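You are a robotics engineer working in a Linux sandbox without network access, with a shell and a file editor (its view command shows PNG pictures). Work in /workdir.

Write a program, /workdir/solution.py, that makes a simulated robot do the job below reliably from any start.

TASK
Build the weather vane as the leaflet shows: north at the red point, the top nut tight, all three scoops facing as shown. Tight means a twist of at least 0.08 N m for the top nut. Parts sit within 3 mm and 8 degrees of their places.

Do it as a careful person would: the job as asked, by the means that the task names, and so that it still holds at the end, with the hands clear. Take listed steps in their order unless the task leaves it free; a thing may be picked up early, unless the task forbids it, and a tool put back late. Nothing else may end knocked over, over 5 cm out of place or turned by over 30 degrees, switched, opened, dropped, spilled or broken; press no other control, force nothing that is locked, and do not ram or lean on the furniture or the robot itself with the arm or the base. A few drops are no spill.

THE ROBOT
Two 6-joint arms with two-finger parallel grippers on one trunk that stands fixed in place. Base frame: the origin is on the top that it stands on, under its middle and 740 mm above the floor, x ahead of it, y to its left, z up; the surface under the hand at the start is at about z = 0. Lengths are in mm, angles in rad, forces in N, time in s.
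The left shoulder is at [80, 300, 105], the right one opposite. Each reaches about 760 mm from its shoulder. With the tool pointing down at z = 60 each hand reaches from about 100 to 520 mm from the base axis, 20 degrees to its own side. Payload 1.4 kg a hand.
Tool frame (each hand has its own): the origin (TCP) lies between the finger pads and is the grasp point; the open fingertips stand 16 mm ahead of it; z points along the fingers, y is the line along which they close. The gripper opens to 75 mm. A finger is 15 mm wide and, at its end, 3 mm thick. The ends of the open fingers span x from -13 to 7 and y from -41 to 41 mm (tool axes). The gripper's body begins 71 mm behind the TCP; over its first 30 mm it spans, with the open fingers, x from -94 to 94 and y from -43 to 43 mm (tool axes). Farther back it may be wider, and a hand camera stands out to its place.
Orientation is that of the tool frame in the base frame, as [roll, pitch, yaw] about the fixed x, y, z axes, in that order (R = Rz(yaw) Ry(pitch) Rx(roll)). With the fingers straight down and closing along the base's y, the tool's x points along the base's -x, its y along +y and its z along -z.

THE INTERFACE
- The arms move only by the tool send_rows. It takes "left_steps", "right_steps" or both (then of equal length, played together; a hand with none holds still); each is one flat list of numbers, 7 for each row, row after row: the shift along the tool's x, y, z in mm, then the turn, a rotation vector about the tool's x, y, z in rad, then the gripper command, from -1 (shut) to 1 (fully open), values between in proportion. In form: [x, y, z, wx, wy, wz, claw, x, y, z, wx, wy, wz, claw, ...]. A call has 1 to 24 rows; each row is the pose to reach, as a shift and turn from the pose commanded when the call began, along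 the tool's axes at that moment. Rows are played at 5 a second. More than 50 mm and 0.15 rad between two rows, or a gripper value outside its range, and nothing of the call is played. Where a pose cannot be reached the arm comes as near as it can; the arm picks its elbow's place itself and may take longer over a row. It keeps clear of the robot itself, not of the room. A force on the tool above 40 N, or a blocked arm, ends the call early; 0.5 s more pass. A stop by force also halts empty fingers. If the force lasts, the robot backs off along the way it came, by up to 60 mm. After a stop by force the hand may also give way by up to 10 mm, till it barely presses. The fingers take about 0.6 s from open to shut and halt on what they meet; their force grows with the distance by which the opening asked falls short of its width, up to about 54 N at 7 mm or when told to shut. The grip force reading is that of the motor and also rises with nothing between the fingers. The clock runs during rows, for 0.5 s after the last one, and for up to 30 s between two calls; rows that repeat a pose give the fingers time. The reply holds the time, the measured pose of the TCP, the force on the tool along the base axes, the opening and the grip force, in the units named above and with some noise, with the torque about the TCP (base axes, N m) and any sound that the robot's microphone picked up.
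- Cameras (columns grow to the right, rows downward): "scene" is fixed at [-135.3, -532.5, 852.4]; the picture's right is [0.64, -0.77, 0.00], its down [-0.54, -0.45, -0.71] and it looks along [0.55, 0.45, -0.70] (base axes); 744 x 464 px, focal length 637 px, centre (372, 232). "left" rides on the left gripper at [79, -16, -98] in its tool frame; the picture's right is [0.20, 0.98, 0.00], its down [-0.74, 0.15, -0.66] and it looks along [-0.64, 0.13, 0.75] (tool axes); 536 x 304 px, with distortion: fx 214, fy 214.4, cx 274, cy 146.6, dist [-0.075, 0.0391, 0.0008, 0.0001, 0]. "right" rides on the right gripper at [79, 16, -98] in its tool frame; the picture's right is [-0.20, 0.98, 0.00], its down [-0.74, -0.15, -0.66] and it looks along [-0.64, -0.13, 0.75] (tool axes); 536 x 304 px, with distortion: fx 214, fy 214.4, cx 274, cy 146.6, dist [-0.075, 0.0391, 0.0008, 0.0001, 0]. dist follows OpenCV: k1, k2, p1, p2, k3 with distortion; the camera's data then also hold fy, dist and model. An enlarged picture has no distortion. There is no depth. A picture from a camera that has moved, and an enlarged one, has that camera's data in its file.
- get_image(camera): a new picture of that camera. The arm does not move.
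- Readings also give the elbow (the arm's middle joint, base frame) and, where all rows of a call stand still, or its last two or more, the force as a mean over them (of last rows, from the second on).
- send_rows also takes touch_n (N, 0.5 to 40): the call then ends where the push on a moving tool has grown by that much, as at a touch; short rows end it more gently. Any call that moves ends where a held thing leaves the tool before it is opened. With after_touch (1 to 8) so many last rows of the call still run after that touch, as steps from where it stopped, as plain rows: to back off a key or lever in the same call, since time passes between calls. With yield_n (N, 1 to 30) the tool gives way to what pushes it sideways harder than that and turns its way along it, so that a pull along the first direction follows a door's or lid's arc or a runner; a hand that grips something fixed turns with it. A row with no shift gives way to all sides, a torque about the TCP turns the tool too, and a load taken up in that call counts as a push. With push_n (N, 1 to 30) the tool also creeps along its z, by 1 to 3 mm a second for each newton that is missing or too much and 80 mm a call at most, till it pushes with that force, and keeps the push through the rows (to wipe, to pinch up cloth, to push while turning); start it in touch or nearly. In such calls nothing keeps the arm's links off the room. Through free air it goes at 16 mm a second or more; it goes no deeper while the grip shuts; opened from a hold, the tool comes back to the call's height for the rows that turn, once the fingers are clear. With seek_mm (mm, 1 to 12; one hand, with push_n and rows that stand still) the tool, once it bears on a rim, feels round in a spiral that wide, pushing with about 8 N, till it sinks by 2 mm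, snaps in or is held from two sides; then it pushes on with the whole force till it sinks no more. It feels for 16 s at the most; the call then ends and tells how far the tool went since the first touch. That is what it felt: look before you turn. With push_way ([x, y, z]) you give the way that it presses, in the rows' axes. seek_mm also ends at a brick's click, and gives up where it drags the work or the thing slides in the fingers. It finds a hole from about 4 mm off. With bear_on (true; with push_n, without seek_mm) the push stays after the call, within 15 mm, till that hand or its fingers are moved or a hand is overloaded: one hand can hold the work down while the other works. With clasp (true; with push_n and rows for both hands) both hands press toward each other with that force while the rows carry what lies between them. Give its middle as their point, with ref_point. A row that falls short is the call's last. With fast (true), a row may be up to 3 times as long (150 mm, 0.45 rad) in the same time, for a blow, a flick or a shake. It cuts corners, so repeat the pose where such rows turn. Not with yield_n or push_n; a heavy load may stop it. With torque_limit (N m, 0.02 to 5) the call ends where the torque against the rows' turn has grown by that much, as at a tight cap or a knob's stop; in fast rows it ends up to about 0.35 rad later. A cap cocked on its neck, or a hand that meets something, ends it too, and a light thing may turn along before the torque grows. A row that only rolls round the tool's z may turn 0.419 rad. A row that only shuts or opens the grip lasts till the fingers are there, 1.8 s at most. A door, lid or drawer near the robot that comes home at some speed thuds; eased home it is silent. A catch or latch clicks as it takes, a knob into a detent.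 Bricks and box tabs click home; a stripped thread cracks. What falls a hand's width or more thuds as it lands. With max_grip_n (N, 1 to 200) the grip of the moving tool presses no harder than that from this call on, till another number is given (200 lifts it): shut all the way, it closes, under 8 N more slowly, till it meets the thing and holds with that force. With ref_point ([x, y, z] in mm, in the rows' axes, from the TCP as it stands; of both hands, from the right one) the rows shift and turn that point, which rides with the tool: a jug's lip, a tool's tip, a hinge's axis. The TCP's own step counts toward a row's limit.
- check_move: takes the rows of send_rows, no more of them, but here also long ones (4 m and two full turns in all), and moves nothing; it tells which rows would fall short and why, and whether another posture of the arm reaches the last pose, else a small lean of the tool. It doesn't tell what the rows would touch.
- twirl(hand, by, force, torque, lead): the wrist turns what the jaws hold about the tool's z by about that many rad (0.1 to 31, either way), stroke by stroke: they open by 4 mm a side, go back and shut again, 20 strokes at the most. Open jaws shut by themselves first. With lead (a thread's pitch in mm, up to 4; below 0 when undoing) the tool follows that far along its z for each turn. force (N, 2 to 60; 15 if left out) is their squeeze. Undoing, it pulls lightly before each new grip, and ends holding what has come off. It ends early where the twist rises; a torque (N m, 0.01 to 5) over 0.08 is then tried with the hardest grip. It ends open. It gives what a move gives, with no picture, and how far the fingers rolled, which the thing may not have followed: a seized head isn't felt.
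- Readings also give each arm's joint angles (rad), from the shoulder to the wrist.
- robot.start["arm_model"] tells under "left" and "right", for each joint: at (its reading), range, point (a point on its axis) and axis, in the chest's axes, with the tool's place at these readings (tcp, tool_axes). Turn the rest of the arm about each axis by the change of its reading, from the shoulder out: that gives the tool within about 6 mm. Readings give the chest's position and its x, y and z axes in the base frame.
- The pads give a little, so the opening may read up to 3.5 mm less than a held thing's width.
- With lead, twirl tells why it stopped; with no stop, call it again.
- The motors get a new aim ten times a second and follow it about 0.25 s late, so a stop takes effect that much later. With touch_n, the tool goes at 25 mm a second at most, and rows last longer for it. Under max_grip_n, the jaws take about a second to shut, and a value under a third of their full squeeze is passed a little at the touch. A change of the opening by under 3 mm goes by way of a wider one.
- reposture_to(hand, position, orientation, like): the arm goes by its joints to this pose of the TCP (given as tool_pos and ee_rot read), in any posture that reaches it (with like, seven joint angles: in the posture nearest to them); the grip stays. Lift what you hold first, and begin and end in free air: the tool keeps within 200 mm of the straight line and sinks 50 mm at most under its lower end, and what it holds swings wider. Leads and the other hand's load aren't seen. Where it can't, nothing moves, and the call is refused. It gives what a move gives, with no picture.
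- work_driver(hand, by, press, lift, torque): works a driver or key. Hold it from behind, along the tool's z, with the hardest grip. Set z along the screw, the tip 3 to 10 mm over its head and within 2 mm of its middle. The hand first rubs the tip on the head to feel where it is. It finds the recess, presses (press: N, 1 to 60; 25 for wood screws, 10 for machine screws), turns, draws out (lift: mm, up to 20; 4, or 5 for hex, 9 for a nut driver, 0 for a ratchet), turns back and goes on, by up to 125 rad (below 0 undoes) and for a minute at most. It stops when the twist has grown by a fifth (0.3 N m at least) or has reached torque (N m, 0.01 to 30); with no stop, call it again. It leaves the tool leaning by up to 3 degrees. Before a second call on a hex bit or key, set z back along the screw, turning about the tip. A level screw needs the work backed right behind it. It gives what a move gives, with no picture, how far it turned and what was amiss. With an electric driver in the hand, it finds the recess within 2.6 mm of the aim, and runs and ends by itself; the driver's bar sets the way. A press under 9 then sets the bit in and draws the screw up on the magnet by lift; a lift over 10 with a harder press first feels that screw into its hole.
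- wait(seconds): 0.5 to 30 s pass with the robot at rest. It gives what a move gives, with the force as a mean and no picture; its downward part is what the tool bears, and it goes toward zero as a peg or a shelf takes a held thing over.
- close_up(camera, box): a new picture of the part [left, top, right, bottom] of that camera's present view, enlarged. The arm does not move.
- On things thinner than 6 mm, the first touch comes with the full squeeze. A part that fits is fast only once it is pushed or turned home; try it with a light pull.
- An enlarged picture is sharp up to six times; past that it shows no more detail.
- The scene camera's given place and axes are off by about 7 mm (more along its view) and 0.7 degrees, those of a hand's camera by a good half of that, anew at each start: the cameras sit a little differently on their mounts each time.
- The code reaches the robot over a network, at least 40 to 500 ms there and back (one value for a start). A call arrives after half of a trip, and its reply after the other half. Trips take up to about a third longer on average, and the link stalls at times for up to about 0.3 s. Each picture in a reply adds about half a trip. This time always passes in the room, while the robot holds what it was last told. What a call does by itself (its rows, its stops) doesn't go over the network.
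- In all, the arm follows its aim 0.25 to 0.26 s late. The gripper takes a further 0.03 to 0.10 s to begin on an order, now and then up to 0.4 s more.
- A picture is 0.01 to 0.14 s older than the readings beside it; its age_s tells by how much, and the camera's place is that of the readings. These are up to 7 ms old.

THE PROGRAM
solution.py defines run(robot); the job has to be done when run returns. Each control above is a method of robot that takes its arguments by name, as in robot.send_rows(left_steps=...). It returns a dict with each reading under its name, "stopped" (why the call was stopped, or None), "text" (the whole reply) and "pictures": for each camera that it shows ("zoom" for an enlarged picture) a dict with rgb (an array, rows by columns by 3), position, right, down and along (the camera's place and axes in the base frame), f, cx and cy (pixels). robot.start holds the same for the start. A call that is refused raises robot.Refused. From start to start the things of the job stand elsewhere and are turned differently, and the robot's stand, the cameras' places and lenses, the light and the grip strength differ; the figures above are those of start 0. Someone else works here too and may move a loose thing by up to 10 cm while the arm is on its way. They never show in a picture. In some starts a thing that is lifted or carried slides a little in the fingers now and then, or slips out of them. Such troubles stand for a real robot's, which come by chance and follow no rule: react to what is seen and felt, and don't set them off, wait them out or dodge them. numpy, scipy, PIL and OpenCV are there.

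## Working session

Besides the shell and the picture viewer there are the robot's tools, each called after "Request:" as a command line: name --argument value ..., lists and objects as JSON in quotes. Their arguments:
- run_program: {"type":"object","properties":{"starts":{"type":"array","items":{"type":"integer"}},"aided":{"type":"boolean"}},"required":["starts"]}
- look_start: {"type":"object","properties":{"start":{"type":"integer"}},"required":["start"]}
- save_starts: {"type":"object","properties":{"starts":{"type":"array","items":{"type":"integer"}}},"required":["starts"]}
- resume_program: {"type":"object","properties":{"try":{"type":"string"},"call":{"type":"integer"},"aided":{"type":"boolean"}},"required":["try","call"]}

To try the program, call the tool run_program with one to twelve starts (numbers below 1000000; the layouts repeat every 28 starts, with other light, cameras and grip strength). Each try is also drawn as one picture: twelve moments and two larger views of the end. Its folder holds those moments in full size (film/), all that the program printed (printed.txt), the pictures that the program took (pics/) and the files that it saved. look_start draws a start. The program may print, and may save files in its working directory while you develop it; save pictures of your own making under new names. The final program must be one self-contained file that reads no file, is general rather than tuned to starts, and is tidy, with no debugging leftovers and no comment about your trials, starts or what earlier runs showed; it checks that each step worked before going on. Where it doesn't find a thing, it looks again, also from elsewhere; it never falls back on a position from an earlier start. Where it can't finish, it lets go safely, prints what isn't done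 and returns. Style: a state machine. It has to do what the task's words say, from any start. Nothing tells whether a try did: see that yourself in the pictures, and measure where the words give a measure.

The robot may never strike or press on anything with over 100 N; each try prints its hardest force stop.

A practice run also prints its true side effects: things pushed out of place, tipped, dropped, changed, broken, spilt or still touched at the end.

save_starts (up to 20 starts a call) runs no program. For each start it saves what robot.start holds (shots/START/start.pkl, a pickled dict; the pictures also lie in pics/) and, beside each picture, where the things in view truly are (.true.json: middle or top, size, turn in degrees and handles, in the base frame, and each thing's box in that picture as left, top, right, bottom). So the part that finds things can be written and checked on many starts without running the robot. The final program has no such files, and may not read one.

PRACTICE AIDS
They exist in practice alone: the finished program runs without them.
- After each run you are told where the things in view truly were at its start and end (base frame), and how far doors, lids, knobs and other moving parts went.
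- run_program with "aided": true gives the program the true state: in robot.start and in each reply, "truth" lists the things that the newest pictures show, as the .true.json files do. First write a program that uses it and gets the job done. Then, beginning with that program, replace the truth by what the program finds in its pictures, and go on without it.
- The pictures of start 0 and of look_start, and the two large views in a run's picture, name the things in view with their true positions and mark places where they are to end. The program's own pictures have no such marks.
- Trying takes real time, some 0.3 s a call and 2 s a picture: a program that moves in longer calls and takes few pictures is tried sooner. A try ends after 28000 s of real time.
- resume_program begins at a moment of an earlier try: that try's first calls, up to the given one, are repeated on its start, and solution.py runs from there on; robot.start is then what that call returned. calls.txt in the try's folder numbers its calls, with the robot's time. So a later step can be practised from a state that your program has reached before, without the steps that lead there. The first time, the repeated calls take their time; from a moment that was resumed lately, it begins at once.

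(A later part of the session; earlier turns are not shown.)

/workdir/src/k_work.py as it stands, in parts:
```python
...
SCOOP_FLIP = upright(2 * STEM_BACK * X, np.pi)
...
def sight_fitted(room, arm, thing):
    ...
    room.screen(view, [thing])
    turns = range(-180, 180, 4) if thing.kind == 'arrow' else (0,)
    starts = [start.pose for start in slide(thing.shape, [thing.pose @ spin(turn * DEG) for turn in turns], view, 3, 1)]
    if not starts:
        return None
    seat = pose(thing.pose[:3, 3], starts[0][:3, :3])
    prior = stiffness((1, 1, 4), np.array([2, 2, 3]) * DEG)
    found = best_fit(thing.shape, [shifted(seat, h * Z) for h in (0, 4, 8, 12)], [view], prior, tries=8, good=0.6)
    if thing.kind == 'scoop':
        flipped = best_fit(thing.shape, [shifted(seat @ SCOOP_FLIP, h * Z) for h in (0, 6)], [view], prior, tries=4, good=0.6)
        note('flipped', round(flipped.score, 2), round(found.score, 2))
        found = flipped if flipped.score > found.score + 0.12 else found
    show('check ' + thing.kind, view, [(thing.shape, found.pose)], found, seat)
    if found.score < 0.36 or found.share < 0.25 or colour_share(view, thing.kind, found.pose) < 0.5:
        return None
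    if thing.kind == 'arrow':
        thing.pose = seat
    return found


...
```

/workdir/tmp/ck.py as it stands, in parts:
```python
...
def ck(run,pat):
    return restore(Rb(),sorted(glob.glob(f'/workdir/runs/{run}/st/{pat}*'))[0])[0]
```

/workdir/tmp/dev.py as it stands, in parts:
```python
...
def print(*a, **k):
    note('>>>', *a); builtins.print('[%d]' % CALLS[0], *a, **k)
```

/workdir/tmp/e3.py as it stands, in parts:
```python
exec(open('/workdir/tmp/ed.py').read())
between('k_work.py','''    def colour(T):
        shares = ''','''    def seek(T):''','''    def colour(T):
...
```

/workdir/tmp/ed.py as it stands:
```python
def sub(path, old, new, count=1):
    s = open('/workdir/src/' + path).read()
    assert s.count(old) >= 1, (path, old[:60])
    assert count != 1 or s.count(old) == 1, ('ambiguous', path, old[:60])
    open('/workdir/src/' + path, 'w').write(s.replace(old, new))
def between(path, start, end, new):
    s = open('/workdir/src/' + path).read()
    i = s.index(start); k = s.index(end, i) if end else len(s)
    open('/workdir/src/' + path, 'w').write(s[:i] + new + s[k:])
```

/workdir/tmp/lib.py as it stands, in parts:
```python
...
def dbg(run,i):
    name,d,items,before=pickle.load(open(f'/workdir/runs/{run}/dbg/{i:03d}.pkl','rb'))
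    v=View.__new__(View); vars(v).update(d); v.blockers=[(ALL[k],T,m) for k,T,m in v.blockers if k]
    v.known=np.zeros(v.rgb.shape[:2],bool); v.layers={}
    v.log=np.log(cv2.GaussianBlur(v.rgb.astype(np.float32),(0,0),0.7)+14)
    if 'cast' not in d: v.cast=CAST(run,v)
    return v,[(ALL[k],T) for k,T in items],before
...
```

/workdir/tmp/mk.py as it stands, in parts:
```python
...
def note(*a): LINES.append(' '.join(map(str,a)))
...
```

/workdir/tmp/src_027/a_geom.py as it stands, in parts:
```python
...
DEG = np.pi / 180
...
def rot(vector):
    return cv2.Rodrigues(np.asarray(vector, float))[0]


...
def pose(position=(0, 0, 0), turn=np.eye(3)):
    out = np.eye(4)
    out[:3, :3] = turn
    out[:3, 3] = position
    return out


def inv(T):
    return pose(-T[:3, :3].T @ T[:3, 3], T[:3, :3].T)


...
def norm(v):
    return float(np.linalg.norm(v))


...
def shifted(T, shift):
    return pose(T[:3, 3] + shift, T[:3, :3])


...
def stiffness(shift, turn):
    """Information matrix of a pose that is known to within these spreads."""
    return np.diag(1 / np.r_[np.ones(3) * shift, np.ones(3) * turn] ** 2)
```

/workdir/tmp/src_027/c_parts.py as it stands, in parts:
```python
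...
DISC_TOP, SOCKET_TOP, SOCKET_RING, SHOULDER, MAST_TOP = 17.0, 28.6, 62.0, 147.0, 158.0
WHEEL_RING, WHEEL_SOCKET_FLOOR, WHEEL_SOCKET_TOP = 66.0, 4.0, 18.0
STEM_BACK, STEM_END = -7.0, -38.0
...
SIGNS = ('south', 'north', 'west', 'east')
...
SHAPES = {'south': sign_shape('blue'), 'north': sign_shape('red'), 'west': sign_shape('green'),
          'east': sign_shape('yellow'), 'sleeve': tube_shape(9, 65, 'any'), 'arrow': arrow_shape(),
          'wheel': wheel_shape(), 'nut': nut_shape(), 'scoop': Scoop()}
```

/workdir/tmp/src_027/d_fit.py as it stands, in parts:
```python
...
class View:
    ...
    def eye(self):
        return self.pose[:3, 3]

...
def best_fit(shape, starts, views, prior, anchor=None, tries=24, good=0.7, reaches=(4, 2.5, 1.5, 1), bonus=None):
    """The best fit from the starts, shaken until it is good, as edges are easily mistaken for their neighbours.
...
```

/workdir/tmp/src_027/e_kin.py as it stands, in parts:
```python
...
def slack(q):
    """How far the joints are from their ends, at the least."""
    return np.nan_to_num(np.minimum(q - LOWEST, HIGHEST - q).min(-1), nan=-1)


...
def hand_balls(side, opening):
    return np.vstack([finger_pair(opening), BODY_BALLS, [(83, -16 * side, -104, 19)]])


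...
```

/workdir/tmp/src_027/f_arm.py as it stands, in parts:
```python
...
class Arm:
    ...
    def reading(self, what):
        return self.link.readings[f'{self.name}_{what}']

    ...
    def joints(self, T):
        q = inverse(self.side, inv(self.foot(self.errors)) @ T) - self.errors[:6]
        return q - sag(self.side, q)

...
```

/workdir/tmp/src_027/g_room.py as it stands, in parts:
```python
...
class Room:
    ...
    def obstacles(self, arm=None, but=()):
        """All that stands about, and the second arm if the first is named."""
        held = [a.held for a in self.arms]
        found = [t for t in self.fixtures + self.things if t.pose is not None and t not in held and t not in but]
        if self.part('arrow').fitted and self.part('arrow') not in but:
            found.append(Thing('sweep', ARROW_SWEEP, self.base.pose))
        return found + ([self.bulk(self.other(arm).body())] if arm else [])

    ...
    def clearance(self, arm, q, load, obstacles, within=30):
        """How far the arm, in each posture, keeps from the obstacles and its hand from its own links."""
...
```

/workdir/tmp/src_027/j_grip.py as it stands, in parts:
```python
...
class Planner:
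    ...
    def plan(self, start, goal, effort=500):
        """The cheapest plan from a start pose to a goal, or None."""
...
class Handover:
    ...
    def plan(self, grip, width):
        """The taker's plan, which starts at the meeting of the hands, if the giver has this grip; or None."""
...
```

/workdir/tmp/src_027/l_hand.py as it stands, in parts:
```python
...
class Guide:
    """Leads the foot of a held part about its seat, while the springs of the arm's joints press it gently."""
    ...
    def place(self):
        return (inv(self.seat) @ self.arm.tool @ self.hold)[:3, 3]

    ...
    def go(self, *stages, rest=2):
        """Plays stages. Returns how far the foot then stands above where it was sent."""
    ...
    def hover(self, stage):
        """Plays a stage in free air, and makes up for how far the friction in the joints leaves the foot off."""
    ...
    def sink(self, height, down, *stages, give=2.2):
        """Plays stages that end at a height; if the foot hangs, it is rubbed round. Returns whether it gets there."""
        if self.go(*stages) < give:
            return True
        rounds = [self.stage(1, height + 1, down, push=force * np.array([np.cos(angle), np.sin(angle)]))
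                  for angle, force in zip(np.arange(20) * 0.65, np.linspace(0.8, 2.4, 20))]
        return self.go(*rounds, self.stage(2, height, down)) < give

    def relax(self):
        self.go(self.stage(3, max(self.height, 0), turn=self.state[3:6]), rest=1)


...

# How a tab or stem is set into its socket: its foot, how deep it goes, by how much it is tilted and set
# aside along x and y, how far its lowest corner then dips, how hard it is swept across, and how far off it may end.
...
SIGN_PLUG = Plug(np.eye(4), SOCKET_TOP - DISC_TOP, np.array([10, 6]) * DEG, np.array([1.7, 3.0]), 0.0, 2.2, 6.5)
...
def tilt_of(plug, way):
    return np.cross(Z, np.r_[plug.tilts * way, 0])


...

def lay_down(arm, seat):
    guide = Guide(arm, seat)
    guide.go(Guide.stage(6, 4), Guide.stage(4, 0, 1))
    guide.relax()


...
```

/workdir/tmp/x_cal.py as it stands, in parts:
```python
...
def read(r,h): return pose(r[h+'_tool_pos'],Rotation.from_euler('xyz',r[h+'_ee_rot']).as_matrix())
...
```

```bash
cd /workdir; cat tmp/ck.py; cat > tmp/t_tw.py <<'E'
exec(open('/workdir/tmp/ck.py').read())
for run,st in (('027_start163','0165_fit_east'),('027_start163','0179_fit_east'),('027_start168','0160_fit_east'),('027_start176','0174_fit_east'),('027_start185','0341_fit_east'),('027_start185','0141_fit_north'),('027_start171','0115_fit_north'),('027_start170','0162_fit_east')):
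    b=ck(run,st); arm=b.holder; room=b.room; seat=b.plan.seat; plug=SIGN_PLUG
    out=[]
    for way in [(0,0),(1,1),(1,-1),(-1,1),(-1,-1),(1,0),(-1,0),(0,1),(0,-1)]:
        T=seat@pose((plug.depth-1)*Z,rot(tilt_of(plug,np.array(way))))@inv(arm.grip)
        q=arm.joints(T[None]); s=slack(q)[0]
        g=room.clearance(arm,q,hand_balls(arm.side,5),room.obstacles(arm),12)[0] if np.isfinite(q).all() else -99
        out.append('%s s%.2f g%.0f'%(''.join('0+-'[w] for w in way),s,g))
    print(run[-3:],st,arm.name,arm.joints(seat@inv(arm.grip)).round(2),' | '.join(out))
E
python3 tmp/t_tw.py; cat tmp/o1.txt; cat src/e_kin.py | sed -n 1,135p
```

```text
exec(open('/workdir/tmp/lib.py').read()); 
exec(open('/workdir/tmp/dev.py').read().split('import builtins\ndef print')[0])
def note(*a): print(*a)
def show(*a): pass
class Rb:
    class Refused(Exception): pass
def ck(run,pat):
    return restore(Rb(),sorted(glob.glob(f'/workdir/runs/{run}/st/{pat}*'))[0])[0]
163 0165_fit_east left [-1.22  0.66  1.38  0.96  0.56 -2.03] 00 s0.03 g12 | ++ s0.02 g12 | +- s0.06 g2 | -+ s0.02 g12 | -- s0.04 g8 | +0 s0.04 g10 | -0 s0.03 g12 | 0+ s0.01 g12 | 0- s0.04 g12
163 0179_fit_east left [-1.21  0.64  1.39  0.95  0.54 -2.04] 00 s0.02 g12 | ++ s0.00 g-6 | +- s0.05 g2 | -+ s0.00 g12 | -- s0.02 g12 | +0 s0.03 g6 | -0 s0.01 g12 | 0+ s-0.00 g12 | 0- s0.03 g12
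168 0160_fit_east left [-0.98  0.59  1.28  1.07  0.28  0.96] 00 s0.42 g12 | ++ s-0.01 g12 | +- s0.24 g12 | -+ s0.58 g-6 | -- s0.78 g-6 | +0 s0.13 g12 | -0 s0.68 g-7 | 0+ s0.32 g12 | 0- s0.52 g12
176 0174_fit_east left [-1.06  0.8   0.9   1.22  0.28  1.01] 00 s0.27 g12 | ++ s-1.00 g-99 | +- s-1.00 g-99 | -+ s0.49 g-4 | -- s0.69 g-4 | +0 s-1.00 g-99 | -0 s0.60 g-5 | 0+ s0.13 g12 | 0- s0.38 g12
185 0341_fit_east left [-0.85  0.    2.06  0.85  0.3   0.83] 00 s0.64 g12 | ++ s0.79 g-5 | +- s0.71 g-6 | -+ s0.55 g12 | -- s0.41 g12 | +0 s0.80 g-5 | -0 s0.48 g12 | 0+ s0.72 g12 | 0- s0.56 g12
185 0141_fit_north left [-0.5   0.18  1.86  1.03 -0.17 -1.06] 00 s0.46 g12 | ++ s0.60 g-4 | +- s0.71 g-8 | -+ s0.21 g12 | -- s0.30 g12 | +0 s0.66 g-6 | -0 s0.26 g12 | 0+ s0.41 g12 | 0- s0.51 g12
171 0115_fit_north left [-0.66  0.53  1.38  1.13 -0.17 -0.87] 00 s0.37 g12 | ++ s0.22 g12 | +- s0.00 g12 | -+ s0.69 g-7 | -- s0.49 g-4 | +0 s0.12 g12 | -0 s0.59 g-6 | 0+ s0.46 g12 | 0- s0.26 g12
170 0162_fit_east left [-1.03  0.61  1.23  1.22  0.16  1.  ] 00 s0.28 g12 | ++ s0.62 g-5 | +- s0.45 g-6 | -+ s0.07 g12 | -- s-0.15 g12 | +0 s0.54 g-6 | -0 s-0.03 g12 | 0+ s0.36 g12 | 0- s0.19 g12

# ---------------------------------------------------------------- the arms' build

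UPPER_ARM, FOREARM, WRIST, HAND = 264.0, np.array([245.0, 0, 60]), 74.0, np.array([44.0, 0, 166.3])
DOWN = np.diag([-1.0, 1, -1])
# Joints as used here: heading, shoulder, elbow, wrist pitch, wrist yaw, roll.
LOWEST = np.array([-2.58, -1.535, 0.035, -1.535, -1.535, -2.059])
HIGHEST = np.array([2.58, 2.059, 3.054, 1.535, 1.535, 2.059])
REACH_LOW, REACH_HIGH = np.r_[-2.0, -0.75, LOWEST[2:] + 0.06], np.r_[2.0, HIGHEST[1:] - 0.06]


def about(axis, angles):
    """Rotation matrices about the x, y or z axis (0, 1 or 2), one for each angle."""
    out = np.zeros(np.shape(angles) + (3, 3))
    i, k = (axis + 1) % 3, (axis + 2) % 3
    out[..., axis, axis] = 1
    out[..., i, i] = out[..., k, k] = np.cos(angles)
    out[..., k, i] = np.sin(angles)
    out[..., i, k] = -out[..., k, i]
    return out


def chain(side, q):
    """Shoulder, elbow, wrist, the wrist's rotation and the tool's pose for joint angles q (..., 6)."""
    q = np.moveaxis(np.asarray(q, float), -1, 0)
    R = about(2, q[0])
    shoulder = np.array([60, 300 * side, 105]) + 20 * R[..., 0]
    R = R @ about(1, q[1])
    elbow = shoulder + UPPER_ARM * R[..., 2]
    R = R @ about(1, q[2] - np.pi / 2)
    wrist = elbow + R @ FOREARM
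    cuff = R @ about(1, q[3] - np.pi / 2)
    R = cuff @ about(0, q[4]) @ about(2, q[5]) @ DOWN
    tool = np.zeros(R.shape[:-2] + (4, 4))
    tool[..., :3, :3], tool[..., :3, 3], tool[..., 3, 3] = R, wrist - WRIST * cuff[..., 2] + R @ HAND, 1
    return shoulder, elbow, wrist, cuff, tool


def forward(side, q):
    return chain(side, q)[4]


def inverse(side, T):
    """Joint angles for tool poses T (..., 4, 4); nan where the arm is too short."""
    R = T[..., :3, :3]
    reach = T[..., :3, 3] - R @ HAND - [60, 300 * side, 105]
    heading = np.arctan2(reach[..., 1], reach[..., 0])
    R = about(2, -heading) @ R @ DOWN
    pitch = np.arctan2(R[..., 0, 2], R[..., 2, 2])
    yaw = -np.arcsin(np.clip(R[..., 1, 2], -1, 1))
    roll = np.arctan2(R[..., 1, 0], R[..., 1, 1])
    out = np.hypot(reach[..., 0], reach[..., 1]) - 20 + WRIST * np.sin(pitch)
    up = reach[..., 2] + WRIST * np.cos(pitch)
    span = np.hypot(out, up)
    cosine = (UPPER_ARM ** 2 + span ** 2 - FOREARM @ FOREARM) / (2 * UPPER_ARM * span)
    shoulder = np.arctan2(out, up) - np.arccos(np.where(np.abs(cosine) < 1, cosine, np.nan))
    fore = np.arctan2(FOREARM[2], FOREARM[0]) - np.arctan2(up - UPPER_ARM * np.cos(shoulder),
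                                                           out - UPPER_ARM * np.sin(shoulder))
    return np.stack([heading, shoulder, fore - shoulder + np.pi / 2, pitch - fore + np.pi / 2, yaw, roll], -1)


def slack(q):
    """How far the joints are from their ends, at the least."""
    return np.nan_to_num(np.minimum(q - LOWEST, HIGHEST - q).min(-1), nan=-1)


def comfort(q):
    """How far the joints are inside the range that is planned with."""
    return np.nan_to_num(np.minimum(q - REACH_LOW, REACH_HIGH - q).min(-1), nan=-1)


def leaning(position, heading, lean):
    """A tool pose whose fingers point down, leant forward along heading, and close across it."""
    return pose(position, rot(Z * heading) @ rot(-Y * lean) @ DOWN)


def sag(side, q):
    """How far the weight of the links bends each joint beyond its reading."""
    shoulder, elbow, wrist, cuff, tool = chain(side, q)
    axes, position = tool[..., :3, :3], tool[..., :3, 3]
    knuckle = position - axes @ HAND
    weights = [(1.3, (shoulder + elbow) / 2), (1.0, (elbow + wrist) / 2), (0.45, wrist + cuff @ [30, 0, -59]),
               (0.4, knuckle), (0.7, position + axes @ [-35, 0, -90])]
    joints = [(shoulder, cuff[..., 1], 0.06), (elbow, cuff[..., 1], 0.17), (wrist, cuff[..., 1], 0.13),
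              (knuckle, cuff[..., 0], 0.75), (knuckle, -axes[..., 2], 0.1)]
    bends = [np.zeros(np.shape(q)[:-1])]
    for i, (point, axis, give) in enumerate(joints):
        moment = sum(mass * (centre - point) for mass, centre in weights[i:])
        bends.append(give * DEG * 0.00981 * (moment[..., 0] * axis[..., 1] - moment[..., 1] * axis[..., 0]))
    return np.stack(bends, -1)


def finger_shape(opening):
    """The two fingers as the hand's camera sees them."""
    tip = np.array([[7, 0, 16], [7, 1.25, 16], [-4.5, 0, 16], [-4.5, 2.25, 16], [-18.2, 0, 3],
                    [8.8, 0, -25], [6.8, 8.5, -25], [-33.2, 0, -25], [-33.2, 8, -25]])
    root = np.array([[6.3, 0.1, 3], [-17.7, 0.1, 2.5], [16.8, 1.5, -56], [7.3, 24, -56], [-63.2, 1.5, -56],
                     [-63.2, 22.5, -56]])
    return Shape([((part + [0, opening / 2, 0]) * [1, way, 1], 'dark') for part in (tip, root) for way in (1, -1)],
                 crease=np.pi)


def finger_balls():
    """Balls (x, y, z, radius) that fill one finger whose pad lies in the plane y = 0."""
    balls = []
    for z in (14.5, 12, 9, 5.5, 1.5, -3, -8, -14, -21, -29, -38, -48, -58):
        back = np.interp(z, [-58, -40, -20, 3, 16], [-90, -50, -31, -17, -5])
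        radius = np.interp(z, [-58, -20, 0, 16], [13.5, 6, 2.8, 1.6])
        count = int(np.ceil((8 - back - 2 * radius) / (1.4 * radius + 1))) + 1
        balls += [(x, radius, z, radius) for x in np.linspace(back + radius, 8 - radius, count)]
    return np.array(balls)


FINGER_BALLS = finger_balls()
BODY_BALLS = np.array([(x, y, -80, 12) for x in np.linspace(-84, -4, 6) for y in np.linspace(-33, 33, 5)]
                      + [(-44, 0, z, 32) for z in (-105, -130, -155, -180)] + [(-82, 0, -100, 18)]
                      + [(x, 0, -112 + x / 7, 10) for x in (-5, 10, 25, 40, 55)])


def finger_pair(opening):
    finger = FINGER_BALLS + [0, opening / 2, 0, 0]
    return np.vstack([finger, finger * [1, -1, 1, 1]])


def hand_balls(side, opening):
    return np.vstack([finger_pair(opening), BODY_BALLS, [(83, -16 * side, -104, 19)]])


def placed(balls, T):
    return np.c_[apply(T, balls[:, :3]), balls[:, 3]]


def carried(balls, poses):
    """The centres (n, balls, 3) of balls that are carried to each of n poses."""
    return balls[:, :3] @ poses[:, :3, :3].transpose(0, 2, 1) + poses[:, None, :3, 3]
```

```bash
cd /workdir; cat src/j_grip.py
```

```text
# ---------------------------------------------------------------- choosing a grip

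BACK_OFF = 48.0


@functools.cache
def grip_table(kind):
    """Tool poses in a part's frame that grip it, with the part's width between the pads and a cost."""
    rows = []

    def add(turn, point, width, cost, depths):
        for depth, extra in depths:
            rows.append((pose(point, turn) @ pose((np.interp(depth, (6, 14), (3, 0)), 0, -depth)), width, cost + extra))

    def lean_turn(heading, lean):
        return leaning((0, 0, 0), heading * DEG, lean * DEG)[:3, :3]

    if kind in SIGNS:
        for heading, lean, (height, cost) in itertools.product((90, 270), range(-90, 91, 10), ((33, 0), (39, 0.7))):
            add(lean_turn(heading, lean), (0, 0, height), 5, cost + abs(lean - 10) / 90, ((6, 0), (11, 0.3)))
        for heading, lean, (height, cost) in itertools.product((0, 180), range(-120, 121, 10), ((31, 1.2), (22, 1.4))):
            add(lean_turn(heading, lean), (0, 0, height), 34, cost + abs(lean) / 200, ((7, 0), (11, 0.2), (13, 0.5)))
            if 70 <= abs(lean) <= 110:
                add(lean_turn(heading, lean), (0, 0, height), 34, cost + abs(abs(lean) - 90) / 40, ((15.5, 1), (17, 1.3)))
    elif kind == 'scoop':
        for twist, lean, flip in itertools.product(range(-75, 76, 15), range(-180, 180, 15), (0, 180)):
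            turn = rot(X * twist * DEG) @ lean_turn(180, lean) @ rot(Z * flip * DEG)
            cost = abs(twist) / 70 + 0.3 * bool(flip) + abs(lean - 55) / 200
            add(turn, (-1.5, 0, 0), 40, cost, ((6, 0), (10, 0.4), (12.5, 1.2)))
        for heading, lean, height in itertools.product(range(0, 360, 90), range(-180, 180, 15), (-27, -31)):
            add(lean_turn(heading, lean), (STEM_BACK, 0, height), 6.4, 1.5, ((10, 0), (13.5, 0.3)))
    else:
        width, heights, ideal = {'sleeve': (18, ((55, 0), (44, 0.4)), 45),
                                 'arrow': (19, ((33, 0), (27, 0.3)), 35),
                                 'wheel': (24, ((13, 0), (15.5, 0.3), (18, 0.7)), 30),
                                 'nut': (26, ((11, 0), (15, 0.1)), 35)}[kind]
        for heading, lean, (height, cost) in itertools.product(range(0, 360, 15), range(-60, 121, 10), heights):
            add(lean_turn(heading, lean), (0, 0, height), width, cost + abs(lean - ideal) / 80, ((6, 0), (10.5, 0.3)))
        # A part that has fallen over is taken from its underside: the wheel by a spoke, the others by their feet.
        for heading, lean in itertools.product(range(0, 360, 30), range(60, 241, 20)):
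            if kind != 'wheel':
                add(lean_turn(heading, lean), (0, 0, 9), width, 1.8, ((7, 0), (12, 0.3)))
            elif heading % 60 == 0:
                add(lean_turn(heading, lean), spun(np.array([42.0, 0, 4]), (heading + 180 * (heading % 120 > 0)) * DEG), 8, 2.5, ((8, 0),))
    poses, widths, costs = (np.array(column) for column in zip(*rows))
    good = np.ones(len(poses), bool)
    for width in np.unique(widths):
        for spare, back in ((3, 0), (14, 0), (14, 12), (14, 25)):
            balls, some = hand_balls(0, width + spare), good & (widths == width)
            centres = carried(balls, poses[some] @ pose(-back * Z))
            good[some] = (SHAPES[kind].gap(centres, balls[:, 3] + 1) - balls[:, 3]).min(1) > 0.8
    return poses[good], widths[good], costs[good]


def raised_by(T, heights):
    """Poses (..., 4, 4) moved up by each of the heights, which make a new last axis."""
    return T[..., None, :, :] + np.array([pose(Z * height) - np.eye(4) for height in heights])


def backed_by(T, distances):
    return T[..., None, :, :] @ np.array([pose(-Z * distance) for distance in distances])


def strain(q, grace=0.0):
    """The cost of a row of postures (..., n, 6): none where all joints are well inside their ranges."""
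    spare = comfort(q).min(-1)
    return np.where(spare > -grace, 1.5 * np.maximum(1 - spare / 0.22, 0) ** 2 + 0.1 * np.abs(q[..., 0, 4]), np.inf)


def squeeze(gap, least):
    """The cost of passing an obstacle at this distance."""
    return float(1.5 * max(1 - (gap - least) / 8, 0) ** 2) if gap > least else np.inf


class Goal:
    """Poses that will do for a part, their costs, and how far above them its way down begins.

    turns tell for each pose how far the wheel has to be turned first.
    """

    def __init__(self, poses, rise, costs=0.0, turns=0.0):
        self.poses, self.rise = np.array(poses), rise
        self.costs, self.turns = np.zeros(len(self.poses)) + costs, np.zeros(len(self.poses)) + turns


class Plan:
    """Which arm takes a part by which grip, how much wider it opens, and to which pose of a goal it goes."""

    def __init__(self, arm, start, grip, width, spare, goal, choice, cost):
        self.arm, self.start, self.grip, self.width, self.spare, self.cost = arm, start, grip, width, spare, cost
        self.seat, self.rise, self.turn = goal.poses[choice], goal.rise, goal.turns[choice]


class Planner:
    """Finds grips by which a part can be taken from where it is and be set where it is to go.

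    A daring one lets the hand brush what is near and come within the sweep of the arrow, and the joints near their ends.
    """

    def __init__(self, room, thing, daring=False):
        self.room, self.thing = room, thing
        self.least, self.grace = (-1.5, 0.035) if daring else (1.0, 0.0)
        self.grips, self.widths, self.costs = grip_table(thing.kind)
        self.obstacles = [t for t in room.obstacles(but=[thing]) if not (daring and t.kind == 'sweep')]

    @staticmethod
    def taking(arm, tools):
        return arm.joints(np.concatenate([backed_by(tools, (0, 12, 28, BACK_OFF)), raised_by(tools, (20,))], -3))

    def ways_to_take(self, arm, start):
        """The grips that may serve, by a quick test of the room for the hand; and the costs and postures of all."""
        postures = self.taking(arm, start @ self.grips)
        costs = self.costs + strain(postures, self.grace) + self.thing.shunning(arm, start @ self.grips)
        for width in np.unique(self.widths):
            balls, some = hand_balls(arm.side, width + 8), np.nonzero((self.widths == width) & np.isfinite(costs))[0]
            balls = np.vstack([balls[:-45:3], balls[-45:]])
            if len(some):
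                gaps = self.room.gaps(carried(balls, start @ self.grips[some]), balls[:, 3], self.obstacles, 2)
                costs[some[gaps <= self.least]] = np.inf
        return np.nonzero(np.isfinite(costs))[0], costs, postures

    def room_to_take(self, arm, q, width):
        """The cost of the room round the open fingers, and how much wider than the part they open."""
        best = np.inf, 0
        for spare, extra in ((24, 0), (14, 0.3), (8, 0.9)):
            gap = self.room.clearance(arm, q, hand_balls(arm.side, width + spare), self.obstacles, 10)
            best = min(best, (extra + squeeze(gap.min(), self.least), spare))
            if best[0] <= extra + 0.3:
                break
        return best

    def room_to_set(self, arm, grip, width, goal, choice):
        """The cost of the room round the hand on its way down to a pose of the goal and back."""
        tool, heights = goal.poses[choice] @ grip, np.linspace(0, goal.rise, int(goal.rise / 30) + 2)
        q = arm.joints(np.concatenate([backed_by(tool, (0, 15, 35)), raised_by(tool, heights[1:])]))
        if comfort(q).min() <= -self.grace:
            return np.inf
        move, rotor = self.room.about_mast(goal.turns[choice]), self.room.rotor()
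        obstacles = [thing.moved(move) if thing in rotor else thing for thing in self.obstacles]
        gap = self.room.clearance(arm, q, hand_balls(arm.side, width + 9), obstacles, 10).min()
        return squeeze(gap, self.least)

    def reach(self, arm, grips, goal):
        """The cost of the arm's postures at a goal, for each grip and each of its poses."""
        ends = arm.joints(raised_by(goal.poses[None] @ grips[:, None], (0, goal.rise)))
        return goal.costs + strain(ends, self.grace) + 0.15 * np.nan_to_num(np.abs(ends[..., 0, 5]))

    def plan(self, start, goal, effort=500):
        """The cheapest plan from a start pose to a goal, or None."""
        pairs, postures = [], {}
        for arm in self.room.arms:
            some, costs, postures[arm.side] = self.ways_to_take(arm, start)
            total = costs[some, None] + self.reach(arm, self.grips[some], goal)
            pairs += [(total[i, k], arm.side, some[i], k) for i, k in zip(*np.nonzero(np.isfinite(total)))]
        best, taken, checks = None, {}, 0
        for cost, side, i, k in sorted(pairs):
            if checks > effort or (best and best.cost <= cost + 0.1):
                break
            arm = self.room.arms[side < 0]
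            if (side, i) not in taken:
                taken[side, i], checks = self.room_to_take(arm, postures[side][i], self.widths[i]), checks + 1
            cost += taken[side, i][0]
            if cost < (best.cost - 0.1 if best else np.inf):
                cost, checks = cost + self.room_to_set(arm, self.grips[i], self.widths[i], goal, k), checks + 1
                if cost < (best.cost if best else np.inf):
                    best = Plan(arm, start, self.grips[i], self.widths[i], taken[side, i][1], goal, k, cost)
        return best

    def plan_held(self, arm, goal):
        """The cheapest plan for the part as it now lies in the hand, or None; it may come a little closer than planned."""
        lenient = copy.copy(self)
        lenient.least, lenient.grace = self.least - 1.2, 0.045
        grip, width, best = inv(arm.grip), arm.reading('grip_width') + 1.5, None
        costs = lenient.reach(arm, grip[None], goal)[0]
        for k in np.argsort(costs)[:60]:
            if costs[k] >= (best.cost - 0.1 if best else np.inf):
                break
            cost = costs[k] + lenient.room_to_set(arm, grip, width, goal, k)
            if cost < (best.cost if best else np.inf):
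                best = Plan(arm, self.thing.pose, grip, width, 9, goal, k, cost)
        return best


class Handover:
    """Plans by which a part passes from the hand of the giver to the other one, and on to its goal."""

    SPARE = 16

    def __init__(self, planner, giver, goal):
        self.planner, self.room, self.goal = planner, planner.room, goal
        self.giver, self.taker = giver, planner.room.other(giver)
        self.totals = planner.costs[:, None] + planner.reach(self.taker, planner.grips, goal)

    def apart(self, grip, width, some):
        """How far the taker, coming in for some of its grips, keeps from the giver, which then lets go and draws back."""
        held, left = (hand_balls(self.giver.side, width + spare) for spare in (0, 9))
        giving = Cloud(np.vstack([placed(held, grip)] + [placed(left, T) for T in backed_by(grip, (0, 15, 35))]))
        gaps, widths = np.full(len(some), 10.0), self.planner.widths[some]
        for width, (spare, back) in itertools.product(np.unique(widths), ((0, 0), (self.SPARE, 0), (self.SPARE, 25))):
            balls, alike = hand_balls(self.taker.side, width + spare), (widths == width) & (gaps > 0)
            centres = carried(balls, self.planner.grips[some[alike]] @ pose(-back * Z))
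            gaps[alike] = np.minimum(gaps[alike], (giving.gap(centres, balls[:, 3] + 10) - balls[:, 3]).min(1))
        return gaps

    def meeting(self, grips, widths, count=5000):
        """A pose of the part, low over a free spot, at which both hands can hold it by their grips; or None."""
        room, arms = self.room, (self.giver, self.taker)
        poses = np.tile(np.eye(4), (count, 1, 1))
        poses[:, :3, :3] = Rotation.from_quat(room.random.normal(size=(count, 4))).as_matrix()
        poses[:, :3, 3] = room.random.uniform((190, -260, 90), (430, 260, 330), (count, 3))
        q = [arm.joints(backed_by(poses @ grip, (0, BACK_OFF))) for arm, grip in zip(arms, grips)]
        over_vane = np.linalg.norm(poses[:, :2, 3] - room.base.pose[:2, 3], axis=1) < 130
        costs = strain(q[0]) + strain(q[1]) + poses[:, 2, 3] / 300 + over_vane
        loads = [hand_balls(arm.side, width + self.SPARE) for arm, width in zip(arms, widths)]
        obstacles = self.planner.obstacles + [Thing('sweep', ROTOR_SWEEP, room.base.pose)]

        def roomy(i, own, other):
            links = room.bulk(arms[other].body(q[other][i], np.zeros((0, 4))))
            return room.clearance(arms[own], q[own][i], loads[own], obstacles + [links]).min() > 18

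        return next((poses[i] for i in np.argsort(costs)[:80] if np.isfinite(costs[i]) and roomy(i, 0, 1) and roomy(i, 1, 0)), None)

    def plan(self, grip, width):
        """The taker's plan, which starts at the meeting of the hands, if the giver has this grip; or None."""
        planner, costs = self.planner, self.totals.min(1)
        some = np.argsort(costs)[:min(np.isfinite(costs).sum(), 300)]
        extras = {i: squeeze(gap, 0.5) for i, gap in zip(some, self.apart(grip, width, some)) if gap > 0.5}
        meetings = 0
        for i in sorted(extras, key=lambda i: costs[i] + extras[i])[:40]:
            settings = [(self.totals[i, k] + planner.room_to_set(self.taker, planner.grips[i], planner.widths[i], self.goal, k), k)
                        for k in np.argsort(self.totals[i])[:4] if np.isfinite(self.totals[i, k])]
            cost, k = min(settings)
            if np.isfinite(cost) and meetings < 5:
                meetings, meeting = meetings + 1, self.meeting((grip, planner.grips[i]), (width, planner.widths[i]))
                if meeting is not None:
                    return Plan(self.taker, meeting, planner.grips[i], planner.widths[i], self.SPARE, self.goal, k, cost + extras[i])
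        return None


def plan_handover(planner, start, goal):
    """A plan that picks a part up so that the other hand can take it over, or None."""
    plans = []
    for arm in planner.room.arms:
        some, costs, postures = planner.ways_to_take(arm, start)
        ways = [(i, *planner.room_to_take(arm, postures[i], planner.widths[i])) for i in sorted(some, key=costs.item)[:80]]
        ways = sorted((costs[i] + cost, i, spare) for i, cost, spare in ways if np.isfinite(cost))
        handover = Handover(planner, arm, goal) if ways else None
        for cost, i, spare in ways[:4] + ways[4:40:4]:
            onward = handover.plan(planner.grips[i], planner.widths[i])
            if onward:
                ending = Goal([onward.seat], onward.rise, turns=onward.turn)
                plans.append(Plan(arm, start, planner.grips[i], planner.widths[i], spare, ending, 0, cost + onward.cost))
                break
    return min(plans, key=lambda plan: plan.cost, default=None)
```

```bash
cd /workdir; cat tmp/o1.txt; cat tmp/ed.py; grep -n "plug\|PLUG" tmp/mk.py tmp/dr.py; grep -n "PLUG" src/*.py
```

```text
scoop 109 [1.47 0.99 0.95] -> [1.46 0.99 0.99] 209s 115/207 [-4 -1  0]>[-4 -1  0] 121/203 [-2  1  0]>[ 2 -1 -3] 124/208 [ 1 -1 -4]>[ 1 -2 -4] 140/196 [-3  2  1]>[-3  2  1] 140/217 [ 3  2 -2]>[ 3  2 -2] 140/238 [0 3 1]>[0 3 1] 141/212 [1 3 0]>[1 3 0] 155/203 [ 2 -1 -3]>[ 2 -1 -3] 159/197 [ 3  0 -2]>[ 3  0 -2] 161/176 [-1 -3  1]>[-1 -3  1] 164/184 [-14   0  -1]>[ 1  0 -1] 164/198 [-18  -1  -1]>[1 0 0] 164/220 [-16  -1  -1]>[0 0 1] 164/234 [-16  -4  -3]>[-17  -4  -3] 164/248 [-16  -2  -1]>[-16  -2  -1] 168/174 [12  0 -2]>[ 4  0 -2] 168/188 [-9 -1  0]>[-9 -1 -1] 168/257 [ 1 -1 -4]>[ 1 -2 -4] 174/169 [ 3 -1 -2]>[ 3 -1 -2] 178/182 [ 3  0 -2]>[ 3  0 -2]
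def sub(path, old, new, count=1):
    s = open('/workdir/src/' + path).read()
    assert s.count(old) >= 1, (path, old[:60])
    assert count != 1 or s.count(old) == 1, ('ambiguous', path, old[:60])
    open('/workdir/src/' + path, 'w').write(s.replace(old, new))
def between(path, start, end, new):
    s = open('/workdir/src/' + path).read()
    i = s.index(start); k = s.index(end, i) if end else len(s)
    open('/workdir/src/' + path, 'w').write(s[:i] + new + s[k:])
tmp/mk.py:37:_pi=plug_in; plug_in=lambda a,s,p,w:_pi(a,s,p._replace(stray=99),w) or True
src/l_hand.py:164:SIGN_PLUG = Plug(np.eye(4), SOCKET_TOP - DISC_TOP, np.array([10, 6]) * DEG, np.array([1.7, 3.0]), 0.0, 2.2, 6.5)
src/l_hand.py:165:SCOOP_PLUG = Plug(pose((STEM_BACK, 0, STEM_END)), WHEEL_SOCKET_TOP - WHEEL_SOCKET_FLOOR, np.array([18, 9]) * DEG,
src/m_states.py:204:        plug = SCOOP_PLUG if thing.kind == 'scoop' else SIGN_PLUG if thing.kind in SIGNS else None
```

```bash
cd /workdir; python3 - <<'E'
exec(open('tmp/ed.py').read())
between('l_hand.py', "# How a tab or stem is set into its socket", "def lay_down", '''# How a tab or stem is set into its socket: its foot, how deep it goes, by how much it is tilted and set aside along
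# x and y, how far its lowest corner then dips, how hard it is pressed and swept across, and how far off it may end.
# A sign that does not go in is tried in the next manner.
Plug = collections.namedtuple('Plug', 'foot depth tilts offsets dip down sweep stray')
SIGN_PLUGS = [Plug(np.eye(4), SOCKET_TOP - DISC_TOP, np.array([10, 6]) * DEG, np.array(offsets), 0.0, down, sweep, 6.5)
              for offsets, down, sweep in (((2.3, 3.0), 2.5, 2.3), ((4.5, 3.5), 2.5, 2.9), ((4.0, 3.0), 3.5, 2.5))]
SCOOP_PLUG = Plug(pose((STEM_BACK, 0, STEM_END)), WHEEL_SOCKET_TOP - WHEEL_SOCKET_FLOOR, np.array([18, 9]) * DEG,
                  np.array([2.4, 2.2]), 1.0, 2.5, 1.6, np.inf)


def tilt_of(plug, way):
    return np.cross(Z, np.r_[plug.tilts * way, 0])


def tilt_ways(room, arm, seat, plug):
    """The ways to which the held part can be tilted, in full or in part; the easiest first, then those across from it."""
    ways = np.array([share * np.array(way) for way in itertools.product((1, -1), repeat=2) for share in (1, 0.65)])
    tools = np.array([seat @ plug.foot @ pose((plug.depth - 1) * Z, rot(tilt_of(plug, way))) @ inv(arm.grip @ plug.foot)
                      for way in ways])
    q, gaps = arm.joints(tools), np.zeros(len(ways))
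    good = slack(q) > np.minimum(0.04, slack(arm.joints(seat @ inv(arm.grip))) - 0.005)
    gaps[good] = room.clearance(arm, q[good], hand_balls(arm.side, arm.reading('grip_width')), room.obstacles(arm), 12)
    merits = np.where(gaps > 0.5, np.minimum(slack(q), 0.3) * 30 + gaps + 70 * np.abs(ways[:, 0]), 0)
    picks = 2 * np.arange(4) + merits.reshape(4, 2).argmax(1)
    ways = [ways[i] for i in sorted(picks, key=lambda i: -merits[i]) if merits[i]] or list(0.2 * ways[::2])
    return ways[:1] + sorted(ways[1:], key=lambda way: way[0] * ways[0][0] > 0)


def plug_in(arm, seat, plug, way):
    """Dips one corner of the tilted foot into the socket, sweeps it to the far wall, rights it and lets it sink."""
    guide, stage = Guide(arm, seat, plug.foot), Guide.stage
    top, down, tilt = plug.depth - plug.dip, plug.down, tilt_of(plug, way)
    aside, push = -np.sign(way) * plug.offsets, np.sign(way) * plug.sweep
    guide.hover(stage(5, plug.depth + 4, 0, aside, turn=tilt))
    lag = guide.go(stage(5, top + 0.3, down, aside, turn=tilt), stage(7, top - 0.5, down, push=push, turn=tilt),
                   stage(5, top - 2.5, down + 0.5, push=0.7 * push, turn=tilt / 2),
                   stage(5, top - 5, down + 0.5, push=0.25 * push))
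    if lag > 2.2 or norm(guide.place[:2]) > plug.stray or not guide.sink(0, 3, stage(6, 0, 3)):
        return False
    beside = guide.go(stage(3, 0, 4.5)) < -7.5
    guide.relax()
    return not beside


''')
sub('m_states.py', "SIGN_PLUG if thing.kind in SIGNS else None", "SIGN_PLUGS[(self.fit_tries - 1) % 3] if thing.kind in SIGNS else None")
E
cat > tmp/t_tw2.py <<'E'
exec(open('/workdir/tmp/ck.py').read())
for run,st in (('027_start163','0165_fit_east'),('027_start163','0179_fit_east'),('027_start168','0160_fit_east'),('027_start176','0174_fit_east'),('027_start185','0341_fit_east'),('027_start185','0141_fit_north'),('027_start171','0115_fit_north'),('027_start170','0162_fit_east'),('027_start170','0074_fit_south')):
    b=ck(run,st); print(run[-3:],st,*tilt_ways(b.room,b.holder,b.plan.seat,SIGN_PLUGS[0]))
import os
for run in ('027_start170','027_start186','027_start193'):
  for f in sorted(glob.glob(f'runs/{run}/st/*fit_scoop*')):
    b=ck(run,os.path.basename(f)); print(run[-3:],*tilt_ways(b.room,b.holder,b.plan.seat,SCOOP_PLUG))
E
cat tmp/lib.py | head -20; python3 tmp/t_tw2.py
```

```text
import pickle,glob,sys,json,time
for _f in sorted(glob.glob('/workdir/src/*.py')): exec(compile(open(_f).read(),_f,'exec'))
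np.set_printoptions(precision=2,suppress=True,linewidth=170)
def rd(r,h): return pose(r[h+'_tool_pos'],Rotation.from_euler('xyz',r[h+'_ee_rot']).as_matrix())
def draw(view,items,k=1,gamma=0.7):
    im=cv2.resize((255*(view.rgb/255.)**gamma).astype(np.uint8),None,fx=k,fy=k,interpolation=cv2.INTER_CUBIC)
    for sh,T,*c in items:
        t=Trace(sh,T,view,None,2000)
        if t.count:
            for p in t.pixels: cv2.circle(im,tuple(np.round(((p+.5)*k-.5)*16).astype(int)),10,c[0] if c else (0,255,0),-1,cv2.LINE_AA,4)
    return im
def mosaic(ims,n,f='/workdir/tmp/a.png'):
    h=max(i.shape[0] for i in ims);w=max(i.shape[1] for i in ims)
    ims=[np.pad(i,((0,h-i.shape[0]),(0,w-i.shape[1]),(0,0))) for i in ims]
    while len(ims)%n: ims.append(ims[0]*0)
    cv2.imwrite(f,np.vstack([np.hstack(ims[i:i+n]) for i in range(0,len(ims),n)])[:,:,::-1])

ALL={**SHAPES,'base':BASE,'racks':RACKS}
def dbg(run,i):
    name,d,items,before=pickle.load(open(f'/workdir/runs/{run}/dbg/{i:03d}.pkl','rb'))
163 0165_fit_east [-1. -1.] [ 1. -1.]
163 0179_fit_east [-1. -1.] [ 1. -1.]
168 0160_fit_east [ 1. -1.] [-0.65  0.65] [-0.65 -0.65] [0.65 0.65]
176 0174_fit_east [ 0.65 -0.65] [-0.65  0.65] [-0.65 -0.65]
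185 0341_fit_east [-1.  1.] [0.65 0.65] [-1. -1.]
185 0141_fit_north [-1. -1.] [-1.  1.]
171 0115_fit_north [1. 1.] [-0.65 -0.65] [-0.65  0.65] [ 0.65 -0.65]
170 0162_fit_east [-1.  1.] [ 0.65 -0.65] [0.65 0.65]
170 0074_fit_south [1. 1.] [-0.65  0.65] [ 1. -1.]
170 [-1.  1.] [1. 1.] [ 0.65 -0.65] [-1. -1.]
170 [1. 1.] [-1.  1.] [-1. -1.] [ 1. -1.]
170 [-1.  1.] [ 0.65 -0.65] [0.65 0.65] [-1. -1.]
170 [1. 1.] [-0.65  0.65] [-0.65 -0.65] [ 1. -1.]
186 [-1. -1.] [ 1. -1.] [1. 1.] [-1.  1.]
186 [1. 1.] [-1.  1.] [-1. -1.] [ 1. -1.]
186 [1. 1.] [-1.  1.] [-1. -1.] [ 1. -1.]
186 [1. 1.] [-1.  1.] [-0.65 -0.65] [ 1. -1.]
193 [ 1. -1.] [-1. -1.] [-0.65  0.65] [1. 1.]
193 [1. 1.] [-1.  1.] [-1. -1.] [ 0.65 -0.65]
193 [1. 1.] [-1.  1.] [-1. -1.] [ 1. -1.]
```

```bash
cd /workdir; cat > tmp/t_rv.py <<'E'
exec(open('/workdir/tmp/ck.py').read())
import os
def test(run,i):
    d=dbg(run,i); view=d[0]; seat=d[2]; shape=SHAPES['scoop']
    prior = stiffness((1, 1, 4), np.array([2, 2, 3]) * DEG)
    found = best_fit(shape, [shifted(seat, h * Z) for h in (0, 4, 8, 12)], [view], prior, tries=8, good=0.6)
    fl = best_fit(shape, [shifted(seat @ SCOOP_FLIP, h * Z) for h in (0, 6)], [view], prior, tries=4, good=0.6)
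    return found.score, fl.score
out=[]
for run in ['027_start168','027_start170','027_start171','027_start186','027_start193','027_start177','027_start180','027_start174']:
    for m in re.finditer(r'^(\d+) check scoop',open(f'runs/{run}/log.txt').read(),re.M):
        a,b=test(run,int(m.group(1))); out.append('%s/%s %.2f %.2f%s'%(run[-3:],m.group(1),a,b,' FLIP' if b>a+0.12 else ''))
print(' | '.join(out))
E
timeout 400 python3 tmp/t_rv.py
```

```text
168/164 0.58 0.23 | 168/193 0.28 0.56 FLIP | 168/196 0.36 0.42 | 168/199 0.31 0.34 | 168/202 0.28 0.67 FLIP | 168/205 0.23 0.38 FLIP | 168/233 0.16 0.61 FLIP | 168/236 0.24 0.44 FLIP | 168/239 0.23 0.60 FLIP | 168/242 0.25 0.41 FLIP | 168/262 0.47 0.25 | 168/293 0.10 0.55 FLIP | 168/296 0.22 0.49 FLIP | 168/299 0.19 0.47 FLIP | 168/302 0.26 0.49 FLIP | 168/335 0.18 0.42 FLIP | 168/338 0.15 0.50 FLIP | 168/341 0.17 0.52 FLIP | 170/184 0.61 0.29 | 170/205 0.60 0.18 | 170/225 0.53 0.23 | 170/228 0.52 0.23 | 170/231 0.71 0.32 | 170/234 0.44 0.28 | 171/170 0.54 0.28 | 171/204 0.70 0.24 | 171/239 0.48 0.32 | 171/242 0.51 0.34 | 171/245 0.52 0.15 | 171/248 0.66 0.16 | 186/184 0.74 0.19 | 186/220 0.44 0.28 | 186/241 0.65 0.18 | 186/244 0.66 0.19 | 186/247 0.53 0.42 | 186/250 0.67 0.16 | 193/159 0.54 0.19 | 193/180 0.45 0.25 | 193/200 0.39 0.43 | 193/203 0.39 0.47 | 193/206 0.41 0.22 | 193/209 0.40 0.21 | 177/197 0.58 0.18 | 177/218 0.49 0.23 | 177/239 0.43 0.32 | 177/242 0.44 0.31 | 177/245 0.57 0.34 | 177/248 0.67 0.25 | 180/224 0.59 0.19 | 180/245 0.64 0.24 | 180/269 0.49 0.28 | 180/272 0.50 0.28 | 180/275 0.44 0.43 | 180/278 0.58 0.30 | 174/157 0.50 0.31 | 174/180 0.44 0.46 | 174/244 0.64 0.20 | 174/247 0.63 0.22 | 174/250 0.46 0.55 | 174/253 0.55 0.25
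```

```bash
cd /workdir; python3 - <<'E'
exec(open('tmp/ed.py').read())
sub('k_work.py', """    if thing.kind == 'scoop':
        flipped = best_fit(thing.shape, [shifted(seat @ SCOOP_FLIP, h * Z) for h in (0, 6)], [view], prior, tries=4, good=0.6)
        note('flipped', round(flipped.score, 2), round(found.score, 2))
""", """    if thing.kind == 'scoop' and found.score < 0.38:
        flipped = best_fit(thing.shape, [shifted(seat @ SCOOP_FLIP, h * Z) for h in (0, 6)], [view], prior, tries=4, good=0.6)
""")
E
cd tmp/m_start0; (timeout 280 python3 ../mk.py 4 2>&1 | tail -5 | cut -c1-300) & (timeout 280 python3 ../dr.py 5 2 2>&1 | tail -5 | cut -c1-300); wait; cd /workdir; ./xb.sh 4000 src/*.py tmp/dev.py tmp/full.py; rm -rf tmp/src_028; cp -r src tmp/src_028
```

```text
OK  18 scoop (-105, 0) [ -44. -118.    0.] cpu2  t41  in socket [-0.04 -0.01]
OK  4 east (90, 0) [-77. 240.   0.] cpu3  t57  east L 8.1 /90_handover; in socket [-0.03 -0.05]
The weather vane is built.
4 t710  in socket [-0.06  0.05]; in socket [-0.08  0.03]; in socket [-0.08  0.03]; in socket [-0.07  0.06]; in socket [-0.01 -0.03]; in socket [-0.   -0.04]; in socket [-0.01 -0.03]
```

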